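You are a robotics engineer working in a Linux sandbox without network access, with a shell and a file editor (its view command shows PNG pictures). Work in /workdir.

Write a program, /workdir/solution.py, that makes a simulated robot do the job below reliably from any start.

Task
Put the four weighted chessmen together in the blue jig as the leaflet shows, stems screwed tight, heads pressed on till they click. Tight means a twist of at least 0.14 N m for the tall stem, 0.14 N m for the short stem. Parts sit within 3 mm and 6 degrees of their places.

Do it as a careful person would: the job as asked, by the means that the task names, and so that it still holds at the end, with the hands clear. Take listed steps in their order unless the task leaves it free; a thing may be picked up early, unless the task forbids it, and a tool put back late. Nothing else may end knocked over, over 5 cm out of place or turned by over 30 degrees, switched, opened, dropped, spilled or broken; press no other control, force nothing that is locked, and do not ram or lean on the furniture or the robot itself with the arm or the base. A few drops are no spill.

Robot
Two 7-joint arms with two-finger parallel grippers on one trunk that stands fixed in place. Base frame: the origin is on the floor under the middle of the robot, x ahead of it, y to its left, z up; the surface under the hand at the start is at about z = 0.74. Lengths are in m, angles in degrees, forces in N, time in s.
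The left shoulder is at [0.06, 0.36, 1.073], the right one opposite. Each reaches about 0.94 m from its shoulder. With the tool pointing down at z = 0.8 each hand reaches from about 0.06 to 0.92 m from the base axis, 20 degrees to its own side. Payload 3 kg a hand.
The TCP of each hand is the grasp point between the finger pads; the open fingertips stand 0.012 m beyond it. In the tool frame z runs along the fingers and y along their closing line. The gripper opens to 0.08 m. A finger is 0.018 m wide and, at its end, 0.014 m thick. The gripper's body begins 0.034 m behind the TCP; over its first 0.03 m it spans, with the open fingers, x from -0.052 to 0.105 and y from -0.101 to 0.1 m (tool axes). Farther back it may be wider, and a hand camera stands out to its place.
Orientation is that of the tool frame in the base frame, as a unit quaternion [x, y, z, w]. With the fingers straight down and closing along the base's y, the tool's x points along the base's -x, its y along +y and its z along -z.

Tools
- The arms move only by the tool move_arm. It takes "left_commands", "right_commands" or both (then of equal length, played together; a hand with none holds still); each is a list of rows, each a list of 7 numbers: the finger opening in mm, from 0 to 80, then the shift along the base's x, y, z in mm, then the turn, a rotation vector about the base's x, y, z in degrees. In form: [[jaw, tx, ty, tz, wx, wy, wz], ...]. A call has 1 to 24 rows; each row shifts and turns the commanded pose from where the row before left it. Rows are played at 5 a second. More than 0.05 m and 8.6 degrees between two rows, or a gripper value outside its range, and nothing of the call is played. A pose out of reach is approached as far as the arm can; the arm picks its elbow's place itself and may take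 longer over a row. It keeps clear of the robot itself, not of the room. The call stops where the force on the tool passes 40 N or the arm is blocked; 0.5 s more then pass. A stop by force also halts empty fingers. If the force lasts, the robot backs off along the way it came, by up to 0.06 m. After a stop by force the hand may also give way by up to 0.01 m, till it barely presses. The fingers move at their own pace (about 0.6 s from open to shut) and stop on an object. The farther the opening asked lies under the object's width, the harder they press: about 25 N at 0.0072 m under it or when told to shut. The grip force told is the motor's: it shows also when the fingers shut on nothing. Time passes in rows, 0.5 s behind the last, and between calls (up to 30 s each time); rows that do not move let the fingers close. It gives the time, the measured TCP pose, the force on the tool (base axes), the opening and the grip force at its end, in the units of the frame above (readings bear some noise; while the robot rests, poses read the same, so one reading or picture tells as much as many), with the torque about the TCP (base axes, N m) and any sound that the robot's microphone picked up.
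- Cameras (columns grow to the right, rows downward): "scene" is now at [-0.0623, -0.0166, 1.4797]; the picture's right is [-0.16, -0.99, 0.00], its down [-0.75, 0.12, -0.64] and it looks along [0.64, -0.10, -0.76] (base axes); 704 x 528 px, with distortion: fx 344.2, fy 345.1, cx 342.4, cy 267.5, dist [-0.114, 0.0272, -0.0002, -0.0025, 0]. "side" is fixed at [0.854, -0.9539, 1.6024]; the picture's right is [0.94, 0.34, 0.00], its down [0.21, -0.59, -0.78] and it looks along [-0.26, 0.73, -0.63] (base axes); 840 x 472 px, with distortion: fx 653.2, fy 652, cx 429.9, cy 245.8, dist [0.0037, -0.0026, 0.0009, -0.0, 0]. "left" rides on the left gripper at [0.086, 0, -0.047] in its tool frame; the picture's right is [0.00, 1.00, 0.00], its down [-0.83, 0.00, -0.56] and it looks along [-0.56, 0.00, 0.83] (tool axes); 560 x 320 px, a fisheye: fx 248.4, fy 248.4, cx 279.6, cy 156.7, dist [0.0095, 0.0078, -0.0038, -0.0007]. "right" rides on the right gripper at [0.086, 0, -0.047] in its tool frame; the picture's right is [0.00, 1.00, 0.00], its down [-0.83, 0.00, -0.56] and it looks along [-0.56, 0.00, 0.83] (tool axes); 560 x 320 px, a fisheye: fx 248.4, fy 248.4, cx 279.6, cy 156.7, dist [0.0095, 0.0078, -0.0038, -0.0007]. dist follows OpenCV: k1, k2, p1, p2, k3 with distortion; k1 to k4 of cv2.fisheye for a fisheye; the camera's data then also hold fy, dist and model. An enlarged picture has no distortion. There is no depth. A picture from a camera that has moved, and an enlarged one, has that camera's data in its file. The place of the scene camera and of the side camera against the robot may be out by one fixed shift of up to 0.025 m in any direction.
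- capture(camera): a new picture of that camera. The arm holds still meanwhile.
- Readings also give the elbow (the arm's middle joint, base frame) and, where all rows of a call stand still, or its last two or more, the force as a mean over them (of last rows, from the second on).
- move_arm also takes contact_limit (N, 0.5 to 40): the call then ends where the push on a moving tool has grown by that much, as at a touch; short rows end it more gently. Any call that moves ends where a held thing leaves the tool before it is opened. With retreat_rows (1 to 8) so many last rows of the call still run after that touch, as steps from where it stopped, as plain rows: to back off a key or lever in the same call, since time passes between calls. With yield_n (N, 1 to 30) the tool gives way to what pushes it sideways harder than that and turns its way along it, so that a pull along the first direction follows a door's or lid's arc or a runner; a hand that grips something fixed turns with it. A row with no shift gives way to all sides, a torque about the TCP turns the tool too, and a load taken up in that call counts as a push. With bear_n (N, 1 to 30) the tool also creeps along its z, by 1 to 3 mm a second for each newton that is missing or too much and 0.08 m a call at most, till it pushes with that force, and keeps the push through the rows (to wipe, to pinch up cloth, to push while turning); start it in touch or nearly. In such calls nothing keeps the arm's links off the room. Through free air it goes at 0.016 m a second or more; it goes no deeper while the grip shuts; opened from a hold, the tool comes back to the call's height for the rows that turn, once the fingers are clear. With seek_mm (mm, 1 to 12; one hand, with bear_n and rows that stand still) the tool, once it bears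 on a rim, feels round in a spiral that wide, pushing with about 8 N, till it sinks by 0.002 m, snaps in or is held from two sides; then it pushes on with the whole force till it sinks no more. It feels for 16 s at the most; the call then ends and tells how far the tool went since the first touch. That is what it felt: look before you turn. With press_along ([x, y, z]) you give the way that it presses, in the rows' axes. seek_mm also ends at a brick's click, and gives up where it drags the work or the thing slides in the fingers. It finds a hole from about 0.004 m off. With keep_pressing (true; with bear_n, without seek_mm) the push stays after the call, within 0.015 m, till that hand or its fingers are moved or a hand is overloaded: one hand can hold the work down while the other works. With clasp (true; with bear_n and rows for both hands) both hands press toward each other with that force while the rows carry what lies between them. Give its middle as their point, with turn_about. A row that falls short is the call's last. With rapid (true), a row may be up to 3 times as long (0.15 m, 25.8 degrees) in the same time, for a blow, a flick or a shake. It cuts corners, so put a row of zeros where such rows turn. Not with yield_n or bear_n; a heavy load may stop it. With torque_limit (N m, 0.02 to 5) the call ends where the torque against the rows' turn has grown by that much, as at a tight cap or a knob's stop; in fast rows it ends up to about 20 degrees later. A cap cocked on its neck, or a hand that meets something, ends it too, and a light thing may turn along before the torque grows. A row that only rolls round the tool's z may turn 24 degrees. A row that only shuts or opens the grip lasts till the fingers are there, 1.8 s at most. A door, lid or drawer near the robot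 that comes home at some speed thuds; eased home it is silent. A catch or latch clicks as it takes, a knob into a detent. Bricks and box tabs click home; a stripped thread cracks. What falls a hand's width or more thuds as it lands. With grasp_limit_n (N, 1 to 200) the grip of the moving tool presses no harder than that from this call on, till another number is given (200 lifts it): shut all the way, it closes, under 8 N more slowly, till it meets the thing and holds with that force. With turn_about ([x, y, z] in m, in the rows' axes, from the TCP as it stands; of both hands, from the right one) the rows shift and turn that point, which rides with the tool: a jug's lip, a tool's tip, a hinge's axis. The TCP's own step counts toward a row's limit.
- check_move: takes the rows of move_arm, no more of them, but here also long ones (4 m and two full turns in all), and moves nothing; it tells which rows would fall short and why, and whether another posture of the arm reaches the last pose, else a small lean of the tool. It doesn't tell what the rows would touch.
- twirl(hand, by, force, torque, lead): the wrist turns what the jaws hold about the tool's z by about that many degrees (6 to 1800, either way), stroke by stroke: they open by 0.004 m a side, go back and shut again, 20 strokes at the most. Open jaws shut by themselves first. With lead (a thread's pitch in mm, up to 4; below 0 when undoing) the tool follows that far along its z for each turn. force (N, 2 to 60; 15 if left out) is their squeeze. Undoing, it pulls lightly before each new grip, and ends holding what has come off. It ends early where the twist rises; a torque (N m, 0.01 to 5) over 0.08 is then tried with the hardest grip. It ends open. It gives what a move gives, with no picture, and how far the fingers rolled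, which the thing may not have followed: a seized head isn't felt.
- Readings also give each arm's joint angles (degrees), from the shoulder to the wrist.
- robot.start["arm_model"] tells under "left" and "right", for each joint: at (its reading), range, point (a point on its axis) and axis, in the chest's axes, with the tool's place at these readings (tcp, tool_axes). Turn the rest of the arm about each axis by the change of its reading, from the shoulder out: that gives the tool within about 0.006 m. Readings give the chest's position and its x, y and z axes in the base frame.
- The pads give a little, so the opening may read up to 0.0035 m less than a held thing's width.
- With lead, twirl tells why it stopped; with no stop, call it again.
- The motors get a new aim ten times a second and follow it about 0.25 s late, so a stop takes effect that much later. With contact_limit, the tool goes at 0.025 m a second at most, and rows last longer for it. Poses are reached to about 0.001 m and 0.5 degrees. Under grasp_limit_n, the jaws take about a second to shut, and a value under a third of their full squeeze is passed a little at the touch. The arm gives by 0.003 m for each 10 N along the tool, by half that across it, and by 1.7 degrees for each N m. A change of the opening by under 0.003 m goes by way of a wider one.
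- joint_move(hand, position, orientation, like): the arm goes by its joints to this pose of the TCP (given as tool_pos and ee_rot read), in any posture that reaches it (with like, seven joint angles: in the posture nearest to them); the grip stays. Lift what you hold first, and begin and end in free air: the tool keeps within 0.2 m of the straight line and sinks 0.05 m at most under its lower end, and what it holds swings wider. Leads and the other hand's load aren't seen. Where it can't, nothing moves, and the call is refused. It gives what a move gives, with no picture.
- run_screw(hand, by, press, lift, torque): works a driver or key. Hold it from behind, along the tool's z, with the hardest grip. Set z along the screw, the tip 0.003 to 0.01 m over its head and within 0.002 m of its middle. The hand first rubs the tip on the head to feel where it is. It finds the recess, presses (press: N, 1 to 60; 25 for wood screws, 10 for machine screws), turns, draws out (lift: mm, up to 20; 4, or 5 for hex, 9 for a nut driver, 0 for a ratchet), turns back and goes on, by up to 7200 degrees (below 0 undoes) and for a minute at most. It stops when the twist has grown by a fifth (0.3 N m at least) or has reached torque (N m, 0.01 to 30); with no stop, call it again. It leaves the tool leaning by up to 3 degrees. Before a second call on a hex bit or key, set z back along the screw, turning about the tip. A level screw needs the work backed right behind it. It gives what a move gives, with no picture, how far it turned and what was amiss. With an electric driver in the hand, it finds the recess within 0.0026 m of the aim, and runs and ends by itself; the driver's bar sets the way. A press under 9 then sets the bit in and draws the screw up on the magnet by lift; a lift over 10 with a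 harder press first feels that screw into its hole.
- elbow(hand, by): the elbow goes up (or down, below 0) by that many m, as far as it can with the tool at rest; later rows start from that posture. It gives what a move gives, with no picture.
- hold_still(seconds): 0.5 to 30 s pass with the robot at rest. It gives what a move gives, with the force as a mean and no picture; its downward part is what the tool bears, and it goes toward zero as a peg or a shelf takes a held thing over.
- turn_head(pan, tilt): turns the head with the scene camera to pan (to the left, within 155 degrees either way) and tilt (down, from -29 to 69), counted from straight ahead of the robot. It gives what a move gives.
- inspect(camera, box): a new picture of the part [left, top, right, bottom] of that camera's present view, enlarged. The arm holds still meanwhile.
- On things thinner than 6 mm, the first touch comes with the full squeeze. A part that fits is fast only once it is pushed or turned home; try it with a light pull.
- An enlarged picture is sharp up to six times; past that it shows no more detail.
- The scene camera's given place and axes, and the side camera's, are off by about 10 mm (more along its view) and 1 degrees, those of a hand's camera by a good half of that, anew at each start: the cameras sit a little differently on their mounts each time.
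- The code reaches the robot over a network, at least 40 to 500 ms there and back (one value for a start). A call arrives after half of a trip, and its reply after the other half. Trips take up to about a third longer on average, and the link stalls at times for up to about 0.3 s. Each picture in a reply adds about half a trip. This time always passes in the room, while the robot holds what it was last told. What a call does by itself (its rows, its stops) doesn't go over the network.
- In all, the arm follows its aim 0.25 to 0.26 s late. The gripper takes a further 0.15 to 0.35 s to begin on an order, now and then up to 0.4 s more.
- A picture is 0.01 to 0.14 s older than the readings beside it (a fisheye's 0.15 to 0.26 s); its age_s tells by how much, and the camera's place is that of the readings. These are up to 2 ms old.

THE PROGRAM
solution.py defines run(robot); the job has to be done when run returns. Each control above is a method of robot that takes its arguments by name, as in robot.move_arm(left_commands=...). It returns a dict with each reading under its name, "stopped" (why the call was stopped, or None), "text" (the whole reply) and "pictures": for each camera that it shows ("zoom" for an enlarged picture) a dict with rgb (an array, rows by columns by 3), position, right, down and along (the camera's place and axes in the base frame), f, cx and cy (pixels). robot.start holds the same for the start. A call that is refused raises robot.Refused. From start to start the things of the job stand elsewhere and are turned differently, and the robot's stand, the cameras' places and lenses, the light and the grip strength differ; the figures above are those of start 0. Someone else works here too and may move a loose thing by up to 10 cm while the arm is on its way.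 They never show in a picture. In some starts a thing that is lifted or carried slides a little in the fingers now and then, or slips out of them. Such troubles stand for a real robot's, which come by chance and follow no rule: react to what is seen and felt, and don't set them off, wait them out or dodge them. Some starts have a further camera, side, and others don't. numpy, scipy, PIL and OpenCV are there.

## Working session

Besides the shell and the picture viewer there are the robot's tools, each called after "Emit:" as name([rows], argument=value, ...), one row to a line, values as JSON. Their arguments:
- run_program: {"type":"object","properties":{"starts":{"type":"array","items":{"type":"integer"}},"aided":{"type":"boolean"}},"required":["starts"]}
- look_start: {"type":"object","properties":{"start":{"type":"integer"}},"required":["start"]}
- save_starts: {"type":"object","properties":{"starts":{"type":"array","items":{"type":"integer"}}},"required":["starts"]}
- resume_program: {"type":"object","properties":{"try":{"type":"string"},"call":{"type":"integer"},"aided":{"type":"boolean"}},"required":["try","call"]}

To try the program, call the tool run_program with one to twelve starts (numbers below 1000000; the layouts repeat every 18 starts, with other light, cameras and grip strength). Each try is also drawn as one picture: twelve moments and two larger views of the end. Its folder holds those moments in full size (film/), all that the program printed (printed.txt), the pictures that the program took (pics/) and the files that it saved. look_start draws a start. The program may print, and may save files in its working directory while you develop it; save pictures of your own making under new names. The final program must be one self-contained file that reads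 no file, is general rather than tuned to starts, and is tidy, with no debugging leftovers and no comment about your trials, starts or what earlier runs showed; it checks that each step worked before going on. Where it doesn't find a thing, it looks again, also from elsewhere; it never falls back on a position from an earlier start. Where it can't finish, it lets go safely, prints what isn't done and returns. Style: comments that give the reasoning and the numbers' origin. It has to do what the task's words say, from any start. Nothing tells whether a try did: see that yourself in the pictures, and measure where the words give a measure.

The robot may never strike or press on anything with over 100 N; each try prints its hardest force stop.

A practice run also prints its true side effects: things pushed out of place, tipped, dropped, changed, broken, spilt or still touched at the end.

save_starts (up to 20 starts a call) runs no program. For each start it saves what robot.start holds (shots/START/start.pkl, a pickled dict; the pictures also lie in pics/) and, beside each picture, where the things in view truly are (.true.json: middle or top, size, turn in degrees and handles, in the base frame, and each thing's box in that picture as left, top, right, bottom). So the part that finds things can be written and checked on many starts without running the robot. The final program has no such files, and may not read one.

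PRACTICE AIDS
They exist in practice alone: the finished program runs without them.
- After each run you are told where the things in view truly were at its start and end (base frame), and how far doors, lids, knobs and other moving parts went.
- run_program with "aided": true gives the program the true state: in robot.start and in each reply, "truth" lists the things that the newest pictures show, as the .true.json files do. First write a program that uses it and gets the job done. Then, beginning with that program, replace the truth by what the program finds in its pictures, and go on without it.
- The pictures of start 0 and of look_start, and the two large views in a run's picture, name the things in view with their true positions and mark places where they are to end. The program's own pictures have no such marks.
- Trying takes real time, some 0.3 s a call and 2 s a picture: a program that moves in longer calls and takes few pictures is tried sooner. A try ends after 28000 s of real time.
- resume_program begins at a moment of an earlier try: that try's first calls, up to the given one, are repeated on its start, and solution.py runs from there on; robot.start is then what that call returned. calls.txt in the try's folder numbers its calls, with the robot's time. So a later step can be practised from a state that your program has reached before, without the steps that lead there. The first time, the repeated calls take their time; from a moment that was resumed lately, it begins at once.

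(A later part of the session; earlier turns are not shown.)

```bash
cd /workdir; ls dev dev/src data; wc -l dev/src/*; cat dev/src/30_arm.py
```

```text
data:
012_0
012_1
012_10
012_11
012_12
012_15
012_16
012_17
012_2
012_3
012_6
012_8
013
014
016
017
018
026
027
cal012.pkl
tables.pkl

dev:
_all.py
base.py
build.py
c1.py
conv16.py
data.py
e1.py
e2.py
e3.py
e4.py
e5.py
e6.py
e7.py
e8.py
ed.py
hand_old.py
jigfit.py
k008.npy
keep.sh
lg.sh
lib.py
mk_tables.py
mock.py
mont.py
rect.py
rp.py
showlog.sh
src
src_v1
src_v2
src_v3
src_v4
src_v5
t1.py
t10.py
t11.py
t12.py
t13.py
t14.py
t15.py
t16.py
t17.py
t18.py
t19.py
t2.py
t20.py
t21.py
t22.py
t3.py
t30.py
t31.py
t32.py
t33.py
t34.py
t35.py
t36.py
t37.py
t38.py
t39.py
t4.py
t40.py
t41.py
t42.py
t43.py
t5.py
t6.py
t7.py
t8.py
t9.py
truth.py

dev/src:
05_head.py
10_base.py
12_dev.py
15_shapes.py
20_vision.py
25_find.py
27_table.py
30_arm.py
35_room.py
40_plan.py
50_job.py
60_dev.py
    11 dev/src/05_head.py
    63 dev/src/10_base.py
    54 dev/src/12_dev.py
   213 dev/src/15_shapes.py
   332 dev/src/20_vision.py
   120 dev/src/25_find.py
   171 dev/src/27_table.py
   148 dev/src/30_arm.py
   187 dev/src/35_room.py
   201 dev/src/40_plan.py
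   536 dev/src/50_job.py
    50 dev/src/60_dev.py
  2086 total


# ---------------------------------------------------------------------------------------------------------
# Moving. The fingers' closing line always stays level, so a pose is five numbers: x, y, z, yaw and lean.

class Trouble(Exception):
    """A step did not go as planned; the job looks again and tries anew."""


class NoWay(Trouble):
    """The arm cannot get to a pose; nothing has moved."""


class Arm:
    """One arm's kinematics, readings and plain moves."""

    def __init__(self, robot, side):
        self.robot, self.side, self.jaw, self.heard_snap = robot, side, 80.0, False
        start = robot.start
        model = start['arm_model'][side]
        chest, origin = np.array(start['chest axes']).T, np.array(start['chest position']) * 1000
        self.zero, self.limits = np.array(model['at']), np.array(model['range'])
        self.pivots = np.array(model['point']) * 1000 @ chest.T + origin
        self.hinges = np.array(model['axis']) @ chest.T
        self.tip = chest @ model['tcp'] * 1000 + origin, chest @ np.array(model['tool_axes']).T
        self.shoulder = self.pivots[0]
        # The arms are mirror images: the last joint counts the yaw one way on the left, the other on the right.
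        self.roll_sign = -np.sign(self.hinges[6] @ self.tip[1][:, 2])
        self.read(start)

    def forward(self, joints):
        """TCP, tool axes and the Jacobian (per radian) at these joint angles."""
        spin, shift, hinges, pivots = np.eye(3), np.zeros(3), [], []
        for hinge, pivot, angle in zip(self.hinges, self.pivots, joints - self.zero):
            hinges.append(spin @ hinge)
            pivots.append(spin @ pivot + shift)
            spin = spin @ turn(hinge * angle)
            shift = pivots[-1] - spin @ pivot
        tcp = spin @ self.tip[0] + shift
        return tcp, spin @ self.tip[1], np.hstack([np.cross(hinges, tcp - np.array(pivots)), hinges]).T

    def wrist(self, pose):
        """The wrist's middle: 207 behind the TCP and 88 beside the tool's axis, toward the shoulder."""
        along = tool_axes(*pose[3:])[:, 2]
        behind = pose[:3] - 207 * along
        inward = unit((self.shoulder - behind) * [1, 1, 0])
        return behind + 88 * unit(inward - along * (inward @ along))

    def middle_yaw(self, tcp):
        """The tool's yaw at that place with the last joint in the middle of its range."""
        return bearing(tcp - self.shoulder) + self.roll_sign * self.limits[6].mean()

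    def unwound(self, pose):
        """The same pose with the one count of its yaw that lies within the last joint's range."""
        middle = self.middle_yaw(pose[:3])
        return np.r_[pose[:3], middle + wrap(pose[3] - middle), pose[4]]

    def posture(self, pose, bend=46.0, spare_roll=25.0):
        """Joint angles for a pose with the elbow straight up (third joint at zero), or None.

        The arm is at full stretch with the elbow at 27 degrees; `bend` keeps it short of that. The last
        joint keeps some of its range in hand, since rows let the arm drift out of this posture."""
        if length(self.wrist(pose) - self.shoulder) > 735:
            return None
        heading, axes = bearing(pose[:3] - self.shoulder), tool_axes(*pose[3:])
        joints = np.array([heading * self.hinges[0, 2], 25, 0, 100, 0, 70, wrap(pose[3] - heading) * self.roll_sign])
        free, scale = [0, 1, 3, 4, 5, 6], np.array([300, 300, 300, 1, 1, 1])
        for _ in range(25):
            at, axes_at, jacobian = self.forward(joints)
            error = np.r_[pose[:3] - at, np.radians(turn_between(axes_at, axes))] / scale
            if length(error) < 2e-3:
                break
            j = jacobian[:, free] / scale[:, None]
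            step = np.degrees(np.linalg.solve(j.T @ j + 1e-4 * np.eye(6), j.T @ error))
            joints[free] += step * min(1.0, 25 / abs(step).max())
        else:
            return None
        middle = self.limits[6].mean()
        joints[6] = middle + wrap(joints[6] - middle)
        spare = np.minimum(joints - self.limits[:, 0], self.limits[:, 1] - joints)
        return joints if spare[:6].min() > 8 and spare[6] > spare_roll and joints[3] > bend else None

    def clockwise_range(self):
        """How far the last joint can still turn the tool clockwise, seen from above."""
        return abs(self.limits[6, int(self.roll_sign < 0)] - self.joints[6])

    def read(self, reply):
        def reading(name):
            return np.array(reply[f'{self.side}_{name}'])
        self.stopped, self.text = reply.get('stopped'), reply.get('text', '')
        self.heard_snap |= 'snap' in self.text.partition('heard:')[2].partition('\n')[0]
        self.at, self.axes = reading('tool_pos') * 1000, Rotation.from_quat(reading('ee_rot')).as_matrix()
        self.joints, self.opening = reading('joint angles'), float(reading('opening')) * 1000
        self.force, self.torque = reading('wrist_force'), reading('wrist_torque')
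        expected = bearing(self.at - self.shoulder) + self.roll_sign * self.joints[6]
        self.pose = np.r_[self.at, expected + wrap(yaw_of(self.axes) - expected), lean_of(self.axes[2])]
        dev_reply(self, reply)  # DEV

    def play(self, rows, **options):
        """Plays rows of (shift, turn); returns why they were stopped, or None."""
        for i in range(0, len(rows), 24):
            batch = [[float(v) for v in (self.jaw, *row)] for row in rows[i:i + 24]]
            self.read(self.robot.move_arm(**{f'{self.side}_commands': batch}, **options))
            if self.stopped:
                break
        return self.stopped

    def follow(self, poses, step=40.0, **options):
        """Moves through free air by straight legs; to be stopped there or to fall short is trouble."""
        rows, at, axes = [], self.at, self.axes
        for pose in poses:
            to, to_axes = pose[:3], tool_axes(*pose[3:])
            shift, spin = to - at, turn_between(axes, to_axes)
            count = max(1, math.ceil(length(shift) / step), math.ceil(length(spin) / 8.5))
            rows += [np.r_[shift, spin] / count] * count
            at, axes = to, to_axes
        if self.play(rows, **options):
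            raise Trouble(f'the {self.side} hand was stopped: {self.stopped}')
        if length(self.at - at) > 12 or length(turn_between(self.axes, axes)) > 4:
            raise Trouble(f'the {self.side} hand fell short of its pose')

    def go_to_height(self, z, step=40.0, **options):
        self.follow([np.r_[self.at[:2], z, self.pose[3:]]], step, **options)

    def settle(self, pose, point=np.zeros(3)):
        """Brings a point of the tool to within 0.4 mm of where it is at that pose.

        The joints stick and slip by about 0.6 mm, so each round takes up only 70 % of the error."""
        axes = tool_axes(*pose[3:])
        for _ in range(8):
            spin, shift = turn_between(self.axes, axes), pose[:3] + (axes - self.axes) @ point - self.at
            if length(spin) < 0.6 and length(shift[:2]) < 0.4 and abs(shift[2]) < 1.0:
                return
            spin *= 0.7 * (length(spin) > 0.3)
            if self.play([np.r_[0.7 * (shift - (turn(spin) - np.eye(3)) @ self.axes @ point), spin]]):
                raise Trouble(f'the {self.side} hand was stopped: {self.stopped}')

    def rest(self, seconds=0.5):
        self.read(self.robot.hold_still(seconds=seconds))

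    def twist(self):
        """A new reading of the torque about the upright axis."""
        self.rest()
        return self.torque[2]

    def set_jaw(self, opening):
        self.jaw = min(80.0, opening)
        self.play([np.zeros(6)])
```

```bash
cd /workdir; cat dev/src/35_room.py dev/src/40_plan.py
```

```text
@functools.lru_cache
def hand_boxes(opening):
    """The hand as boxes (low corner, high corner) in the tool frame, measured in pictures of it.

    The fingertips reach 1.5 farther here than they do, and the bulky parts 4, which keeps them off things."""
    half = opening / 2
    finger = np.array([[(-9, half, -8), (9, half + 15, 13)], [(-11, half, -17), (11, half + 21, -8)],
                       [(-11, half, -35), (11, half + 27, -17)]])
    body, plug = [(-31, -102, -110), (31, 102, -31)], [(-52, -17, -82), (0, 17, -40)]
    camera, flange = [(0, -20, -82), (112, 20, -43)], [(-95, -48, -160), (95, 48, -104)]
    return np.vstack([finger, np.sort(finger * [1, -1, 1], axis=1), [body, plug, camera, flange]])


WRIST_BOX = np.array([[(-75, -75, -75), (75, 75, 75)]])


def drawn_back(pose):
    """75 back along the tool, the camera sees what the fingers would grip at that pose, clear of the fingers."""
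    return np.r_[pose[:3] - 75 * tool_axes(*pose[3:])[:, 2], pose[3:]]


class Room:
    """The tops of everything on the table, for finding how low the hand may go."""

    def __init__(self, table, without=()):
        points = table.obstacles(without)
        points = points[np.argsort(-points[:, 2])]
        self.tops = points[np.unique(np.rint(points[:, :2] / 3), axis=0, return_index=True)[1]]
        self.tree, self.level = cKDTree(self.tops[:, :2]), table.level

    def lift_for(self, origin, axes, boxes, margin):
        """How far these boxes, widened by the margin, have to rise to be above everything (below 0: may sink)."""
        middle, half = boxes.mean(1), np.ptp(boxes, axis=1) / 2
        lift = self.level - origin[2] - (middle @ axes[2] - half @ abs(axes[2])).min()
        half = half + [margin, margin, 0]
        span = (abs(middle @ axes[:2].T) + half @ abs(axes[:2].T)).max(0)
        near = self.tops[self.tree.query_ball_point(origin[:2], length(span))]
        # As the boxes rise, each point passes through them on a straight line; it's clear once it has left.
        sink = np.where(abs(axes[2]) < 1e-6, 1e-6, axes[2])
        passing, stay = ((near - origin) @ axes - middle[:, None]) / sink, (half / abs(sink))[:, None]
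        enter, leave = (passing - stay).max(-1), (passing + stay).min(-1)
        return leave[enter < leave].max(initial=lift)

    def lift_needed(self, arm, pose, opening, margin, held=None):
        axes = tool_axes(*pose[3:])
        lift = max(self.lift_for(pose[:3], axes, hand_boxes(round(opening)), margin),
                   self.lift_for(arm.wrist(pose), np.eye(3), WRIST_BOX, margin))
        if held:
            part = held.from_frame(pose[:3], axes)
            lift = max(lift, self.lift_for(part.at, part.axes, part.kind.box, margin))
        return lift

    def pose_cost(self, arm, pose, opening):
        """What it costs, counted in mm of travel, to work at this pose; infinite where it can't be done.

        Near neighbours cost most; then come a stretched arm, a lean and a last joint near its end."""
        joints = arm.posture(pose, bend=36) if self.lift_needed(arm, pose, opening, 3.5) <= 0 else None
        # Near the shoulder the arm folds further as it draws back for a look.
        if joints is None or joints[3] > 140 and arm.posture(drawn_back(pose), spare_roll=10) is None:
            return math.inf
        cost = (40 * max(0, 48 - joints[3]) + 2 * max(0, 80 - joints[3]) + 6 * abs(pose[4])
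                + max(0, abs(joints[6] - arm.limits[6].mean()) - 90))
        for margin, crowding in ((6, 400), (9, 150), (14, 50)):
            if self.lift_needed(arm, pose, opening, margin) > 0:
                return cost + crowding
        return cost


class Hand(Arm):
    """An arm with its camera, moving among the things on the table."""

    def __init__(self, robot, side, cameras):
        super().__init__(robot, side)
        self.cameras, self.parked = cameras, False
        self.held = None  # the part in the fingers, in the tool's frame
        self.grip, self.shut_to = None, 0.0  # how it was taken, and the opening then

    def part(self):
        return self.held.from_frame(self.at, self.axes)

    def park(self):
        """Up and out to the side, where the head's camera sees past it; this also resets the arm's posture."""
        if not self.parked:
            pose = np.array([380, math.copysign(480, self.shoulder[1]), 1130, 0, 0])
            # The swing may sink by 50, and the highest thing on the table stands 290 above it.
            inward = self.at[:2] - self.shoulder[:2]
            inward *= min(1.0, 620 / length(inward))
            self.go_to_height(max(self.at[2], 900))
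            self.follow([np.r_[self.shoulder[:2] + inward, max(self.at[2], 1000), self.pose[3], 0]])
            self.read(self.robot.joint_move(
                hand=self.side, position=(pose[:3] / 1000).tolist(), like=self.posture(pose).tolist(),
                orientation=Rotation.from_matrix(tool_axes(0)).as_quat().tolist()))
            self.parked = True

    def routes(self, goal):
        """The ways to a pose: straight, bowed to either side, or turning the tool where the arm is at ease."""
        start, goal = self.pose, self.unwound(goal)
        across = np.r_[about_z(90)[:2, :2] @ unit((goal - start)[:2]), 0, 0, 0]
        yield [start, goal]
        for bow in (60, -60, 130, -130) if self.held else ():
            yield [start, (2 * start + goal) / 3 + bow * across, (start + 2 * goal) / 3 + bow * across, goal]
        at_ease = self.shoulder[:2] + 560 * unit(((start + goal)[:3] / 2 - self.shoulder)[:2])
        middle = np.r_[at_ease, min(start[2], goal[2]), (start[3] + goal[3]) / 2, 0]
        yield [start, np.r_[middle[:3], start[3:]], middle, np.r_[middle[:3], goal[3:]], goal]

    def path_over(self, room, corners):
        """One pose for each row along these corners, each high enough to pass; None if the arm can't follow."""
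        stride, margin, gap = (20, 18, 10) if self.held else (36, 28, 22)
        path = np.vstack([np.linspace(a, b, 1 + math.ceil(max(length((b - a)[:3]) / stride, length((b - a)[3:]) / 8)))
                          for a, b in zip(corners, corners[1:])])
        path = path[np.r_[True, abs(np.diff(path, axis=0)).max(1) > 1e-6]]
        opening = self.opening if self.held else max(self.opening, self.jaw)
        lowest = np.array([pose[2] + room.lift_needed(self, pose, opening, margin, self.held) + gap for pose in path])
        # The arm cuts corners, so it climbs a row early and comes down a row late, by 25 a row.
        rows_apart = abs(np.subtract.outer(*[np.arange(len(path))] * 2))
        lowest = (lowest - 25 * np.maximum(rows_apart - 1, 0)).max(1)
        # A part is carried low, so that it does not fall far if it slips.
        path[:, 2] = lowest if self.held else np.maximum(lowest, path[:, 2])
        path[-1, 2] = max(path[-1, 2], corners[-1][2])
        followed = all(self.posture(pose, bend=33, spare_roll=10) is not None for pose in path[:1:-2])
        return path if followed else None

    def travel(self, room, goal):
        """Goes to the pose, or to as near above it as the things around allow."""
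        paths = (path for path in (self.path_over(room, corners) for corners in self.routes(goal)) if path is not None)
        if self.held:
            path = min(paths, key=lambda p: (p[:, 2] - room.level + 30).sum(), default=None)
        else:
            path = next(paths, None)
        if path is None and not (self.held or self.parked):
            self.park()
            return self.travel(room, goal)
        if path is None:
            raise NoWay(f'the {self.side} hand has no way to {goal.round()}')
        self.parked = False
        if path[0, 2] > self.at[2] + 2:
            self.go_to_height(path[0, 2], 15 if self.held else 30)
        if len(path) > 1 or path[0, 2] < self.at[2] - 2:
            self.follow(path[min(1, len(path) - 1):], 45)

    def descend(self, pose, point=np.zeros(3)):
        """Lines up over the pose and sinks to it, ready to stop at a touch."""
        self.settle(np.r_[pose[:2], self.at[2], pose[3:]], point)
        if self.at[2] > pose[2] + 3:
            self.go_to_height(pose[2] + 1.5, 5, contact_limit=6)
        self.settle(pose, point)

    def touch_down(self, depth):
        """Sinks slowly by that much or till the held part bears on something."""
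        count = math.ceil(depth / 2)
        self.play([np.r_[0, 0, -depth / count, 0, 0, 0]] * count, contact_limit=4)
        self.check_grip()

    def holds(self):
        return self.held is not None and self.opening > self.shut_to - 5

    def check_grip(self):
        if not self.holds():
            raise Trouble(f'the {self.held} has slipped out of the fingers')

    def let_go(self, opening):
        self.set_jaw(opening)
        self.held = None
        if self.opening < self.jaw - 2:
            self.rest()

    def leave(self, opening):
        """Lets go and rises clear by 28 to 40; after a push the arm's aim lies up to 12 lower than the hand."""
        self.let_go(opening)
        if self.play([np.r_[0, 0, 10, 0, 0, 0]] * 4):
            raise Trouble(f'the {self.side} hand was stopped: {self.stopped}')

    def viewpoint(self, target, yaw, lean, distance):
        """The pose from which the camera looks straight at the target from that far."""
        return np.r_[target - tool_axes(yaw, lean) @ (CAMERA_PLACE + distance * CAMERA_ALONG), yaw, lean]

    def look(self, thing=None):
        """The camera's whole picture and, for a thing, an enlarged one. Pictures lag, so the arm rests first."""
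        self.rest()
        whole = self.cameras.capture(self.side)
        if thing is None:
            return whole
        reach = (max(thing.kind.radius, thing.kind.height / 2) + 14) / 1.3
        around = thing.place(UP * thing.kind.height / 2) + block(*[(-reach, reach)] * 3)
        return whole, self.cameras.enlarge(whole, around)


# ---------------------------------------------------------------------------------------------------------
# Planning: which hand takes a part, how, and where it puts it.

class Grip:
    """A way to take a part: the tool's pose, the part as it will lie in the tool, and the fingers' openings.

    A makeshift grip has a `hold`: a height on the part's axis, and that point's x and z in the tool."""

    def __init__(self, hand, part, yaw, lean, hold=None):
        kind, axes, skin = part.kind, tool_axes(yaw, lean), part.skin
        band, aside, depth = hold or (kind.band, 0, kind.grip_at - kind.band)
        tcp = part.place(UP * band) - axes @ [aside, 0, depth]
        # The pads reach 11.5 beyond the TCP and 9 to each side; they stay 2.5 over what the part rests on.
        tips = tcp[2] + 11.5 * axes[2, 2] - 9 * abs(axes[2, 0])
        rise = max(0.0, skin[:, 2].min() + 2.5 - tips)
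        tcp[2] += rise
        x, y, z = ((skin - tcp) @ axes).T
        self.width = 2 * abs(y[(abs(x) < 9) & (z > -8) & (z < 11.5)]).max(initial=0)
        self.opening = min(80.0, 2 * abs(y[skin[:, 2] > tips + rise - 1]).max(initial=0) + (9 if hold else 15))
        self.hand, self.pose, self.held = hand, np.r_[tcp, yaw, lean], part.in_frame(tcp, axes)
        self.hold, self.cost = hold, math.inf

    def is_firm(self):
        """Whether the pads meet the part opposite each other and with their faces, and nothing else meets it."""
        if not self.hold:
            return self.width > 10 and abs(self.held.axes[1, 2]) < 0.22
        x, y, z = self.held.skin.T
        inner, outer = (abs(x) < 7.5) & (z > -6) & (z < 9.5), (abs(x) < 10) & (z < 13)
        if z.min() < -30 or not inner.any():
            return False
        contacts = []
        for side in (y, -y):
            touching = inner & (side > side[outer].max() - 1)
            if not touching.any():
                return False
            contacts.append(np.c_[x, side, z][touching].mean(0))
        return length(np.subtract(*contacts)) < 0.2 * self.width and self.opening < 80


def is_upright(part):
    """Up to about 25 degrees a part either falls back on its underside or leans on something."""
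    return part.tilt < 25


def grips(room, hand, part, lean, hold=None):
    """The grips at that lean that the hand can take, the cheapest first."""
    across = bearing(part.axes[:, 2]) + np.arange(0, 360, 15 if hold else 180)
    if hold or 25 <= part.tilt < 160:
        yaws = across
    else:
        yaws = part.yaw + np.arange(0, 360, 60 if part.kind.role == 'foot' else 15)
    found = [Grip(hand, part, yaw, lean, hold) for yaw in yaws]
    for grip in filter(Grip.is_firm, found):
        grip.cost = room.pose_cost(hand, grip.pose, grip.opening) + 40 * hand.parked
    return sorted((grip for grip in found if grip.cost < math.inf), key=lambda grip: grip.cost)


def makeshift_grips(room, hand, part, lean):
    """For a part that has fallen where its usual grips are barred: by either end, off the pads' middle, or
    with their very tips."""
    kind = part.kind
    for aside, band, depth in itertools.product((0, 5, -5), (kind.band, kind.height - 6, 3, kind.height / 2), (3, 8)):
        found = grips(room, hand, part, lean, (band, aside, depth))
        if found:
            return found
    return []


def best_placing(room, grip, target, at_home):
    """The cost and the tool's pose for putting the gripped part at the target. On the table the part may be
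    turned as suits the arm; at home in the jig only as far as it looks the same."""
    hand, held = grip.hand, grip.held
    lean = lean_of(held.axes[:, 2])
    if grip.hold:
        # The part is put down as it lay and left to settle.
        ways = [(grip.pose[3] + spin, grip.pose[4]) for spin in range(0, 360, 30)]
    elif is_upright(target):
        yaw = target.yaw - bearing(tool_axes(0, lean) @ held.axes[:, 0])
        ways = [(yaw + spin, lean) for spin in range(0, 360, at_home and held.kind.period or 15)]
    else:
        yaw = bearing(target.axes[:, 2])
        ways = [(yaw, wrap(lean - target.tilt)), (yaw + 180, wrap(lean + target.tilt))]
    # The hand can't lie flat on the table; a fallen part is raised as far as it can be and tips the rest itself.
    rest = held.kind.safe_tilt if is_upright(target) else 15
    ways = [(yaw, lean - math.copysign(short, lean), short) for short in (0, rest / 2, rest) for yaw, lean in ways
            if not short or abs(lean) > 45 and not (at_home or grip.hold)]
    best = math.inf, None
    for yaw, lean, short in ways:
        axes = tool_axes(yaw, lean)
        centre = target.centre + UP * (held.kind.rest_height(axes @ held.axes) - held.kind.rest_height(target.axes))
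        pose = hand.unwound(np.r_[centre - axes @ held.centre, yaw, lean])
        cost = 0.4 * abs(pose[3] - hand.unwound(grip.pose)[3]) + 300 * short / rest
        if at_home and held.kind.role == 'stem':
            # The first clockwise turn of the screw is made with this same grip.
            cost += 3 * max(0, hand.middle_yaw(pose[:3]) + 10 - pose[3])
        if cost + 6 * abs(lean) < best[0] and abs(lean) < 75:
            if not at_home:
                # Where the hand would touch the table first, the part may be let go up to 6 above it.
                drop = max(0.0, room.lift_needed(hand, pose, grip.opening, 14) + 0.01)
                pose[2] += drop
                cost += 40 * drop if drop < 6 else math.inf
            if cost < best[0]:
                best = min(best, (cost + room.pose_cost(hand, pose, grip.opening), pose), key=lambda way: way[0])
    return best


class Planner:
    """Plans one move of a part at a time: home to the jig if it can, else to a better place on the table."""

    def __init__(self, table, hands):
        self.table, self.hands = table, hands

    def next_move(self, part, home):
        """The part to move now, its grip and its target, or None. It may be another part, which is in the way."""
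        room = Room(self.table, without=[part])
        in_the_way = [other for other in self.table.loose
                      if other is not part and np.hypot(*(other.skin - home.at)[:, :2].T).min() < home.kind.radius + 3]
        if in_the_way:
            return self.out_of_the_way(in_the_way[0], home.at)
        able = self.able_hands(room, home)
        if not able:
            return self.make_room(part, home.at, [lambda room: self.able_hands(room, home)])
        if part.tilt < 4:
            moves = [(grip.cost + best_placing(room, grip, home, True)[0], grip)
                     for hand in able for grip in grips(room, hand, part, 0)[:8]]
            cost, grip = min(moves, key=lambda move: move[0], default=(math.inf, None))
            if cost < 700:
                return part, grip, home
        return self.make_room(part, part.at, [
            functools.partial(self.to_table, part=part, next_hands=able, toward=home.at, choose=choose)
            for choose in (grips, makeshift_grips)])

    def able_hands(self, room, home):
        """The hands that can put the part home straight from above, with ease if there are such."""
        costs = [best_placing(room, Grip(hand, home, home.yaw, 0), home, True)[0] for hand in self.hands]
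        return [hand for hand, cost in zip(self.hands, costs) if cost < min(costs) + 250]

    def make_room(self, part, place, plans):
        """The move of the first plan that works, or else of a neighbour of that place which alone bars it.
        Where no single neighbour is to blame, the nearest one goes."""
        others = sorted((other for other in self.table.loose if other is not part and length(other.at - place) < 220),
                        key=lambda other: length(other.at - place) - other.kind.height)[:4]
        for plan in plans:
            move = plan(Room(self.table, without=[part]))
            for other in others:
                if not move and plan(Room(self.table, without=[part, other])):
                    move = self.out_of_the_way(other, place)
            if move:
                return move
        return next(filter(None, (self.out_of_the_way(other, place) for other in others)), None)

    def out_of_the_way(self, part, place):
        room = Room(self.table, without=[part])
        return (self.to_table(room, part, self.hands, part.at, grips, place)
                or self.to_table(room, part, self.hands, part.at, makeshift_grips, place))

    def free_spots(self, room, part, next_hands, toward, clear_of):
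        """Bare places on the table that one of the next hands reaches with ease, the handiest first."""
        bare = cv2.dilate(self.table.built_over, disc(160)) == 0
        spots = (GRID + UP * self.table.level)[::12, ::12][bare[::12, ::12]]
        reach = np.array([np.hypot(*(spots - hand.shoulder)[:, :2].T) for hand in next_hands])
        gap = room.tree.query(spots[:, :2])[0] - part.kind.radius
        # The table begins about 280 ahead and reaches 600 or more to either side; a part is kept well inside.
        good = ((reach > 500) & (reach < 720)).any(0) & (gap > 30) & (spots[:, 0] > 400) & (abs(spots[:, 1]) < 480)
        if clear_of is not None:
            good &= np.linalg.norm(spots - clear_of, axis=1) > 160
        cost = (np.linalg.norm(spots - part.at, axis=1) + np.linalg.norm(spots - toward, axis=1)
                - 4 * np.minimum(gap, 100))
        chosen = []
        for spot in spots[good][np.argsort(cost[good])]:
            if len(chosen) < 6 and all(length(spot - other) > 70 for other in chosen):
                chosen.append(spot)
        return chosen

    def to_table(self, room, part, next_hands, toward, choose, clear_of=None):
        """A move to a free spot, where the part stands upright. A fallen part that can't be stood up at once is
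        laid there with its top toward the arm, which suits the next move."""
        kind, lying = part.kind, part.kind.fallen_axes()[0]
        spots = self.free_spots(room, part, next_hands, toward, clear_of)

        @functools.cache
        def by_lean(lean):
            return [grip for hand in self.hands for grip in choose(room, hand, part, lean)[:3]]

        for standing in (True,) if is_upright(part) else (True, False):
            best = math.inf, None
            for lean in 0, 8, -8, 16, -16, 22, -22, 26, -26, 32, -32, 40, -40, 46, -46:
                for grip in by_lean(lean) if 6 * abs(lean) < best[0] else ():
                    for rank, spot in enumerate(spots):
                        axes = np.eye(3) if standing else about_z(bearing(grip.hand.shoulder - spot)) @ lying
                        target = part.moved(spot - UP * (kind.corners @ axes[2]).min(), axes)
                        cost = grip.cost + 40 * rank
                        if cost < best[0]:
                            cost += best_placing(room, grip, target, False)[0]
                        if cost < best[0]:
                            best = cost, (part, grip, target)
            if best[1]:
                return best[1]
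        return None
```

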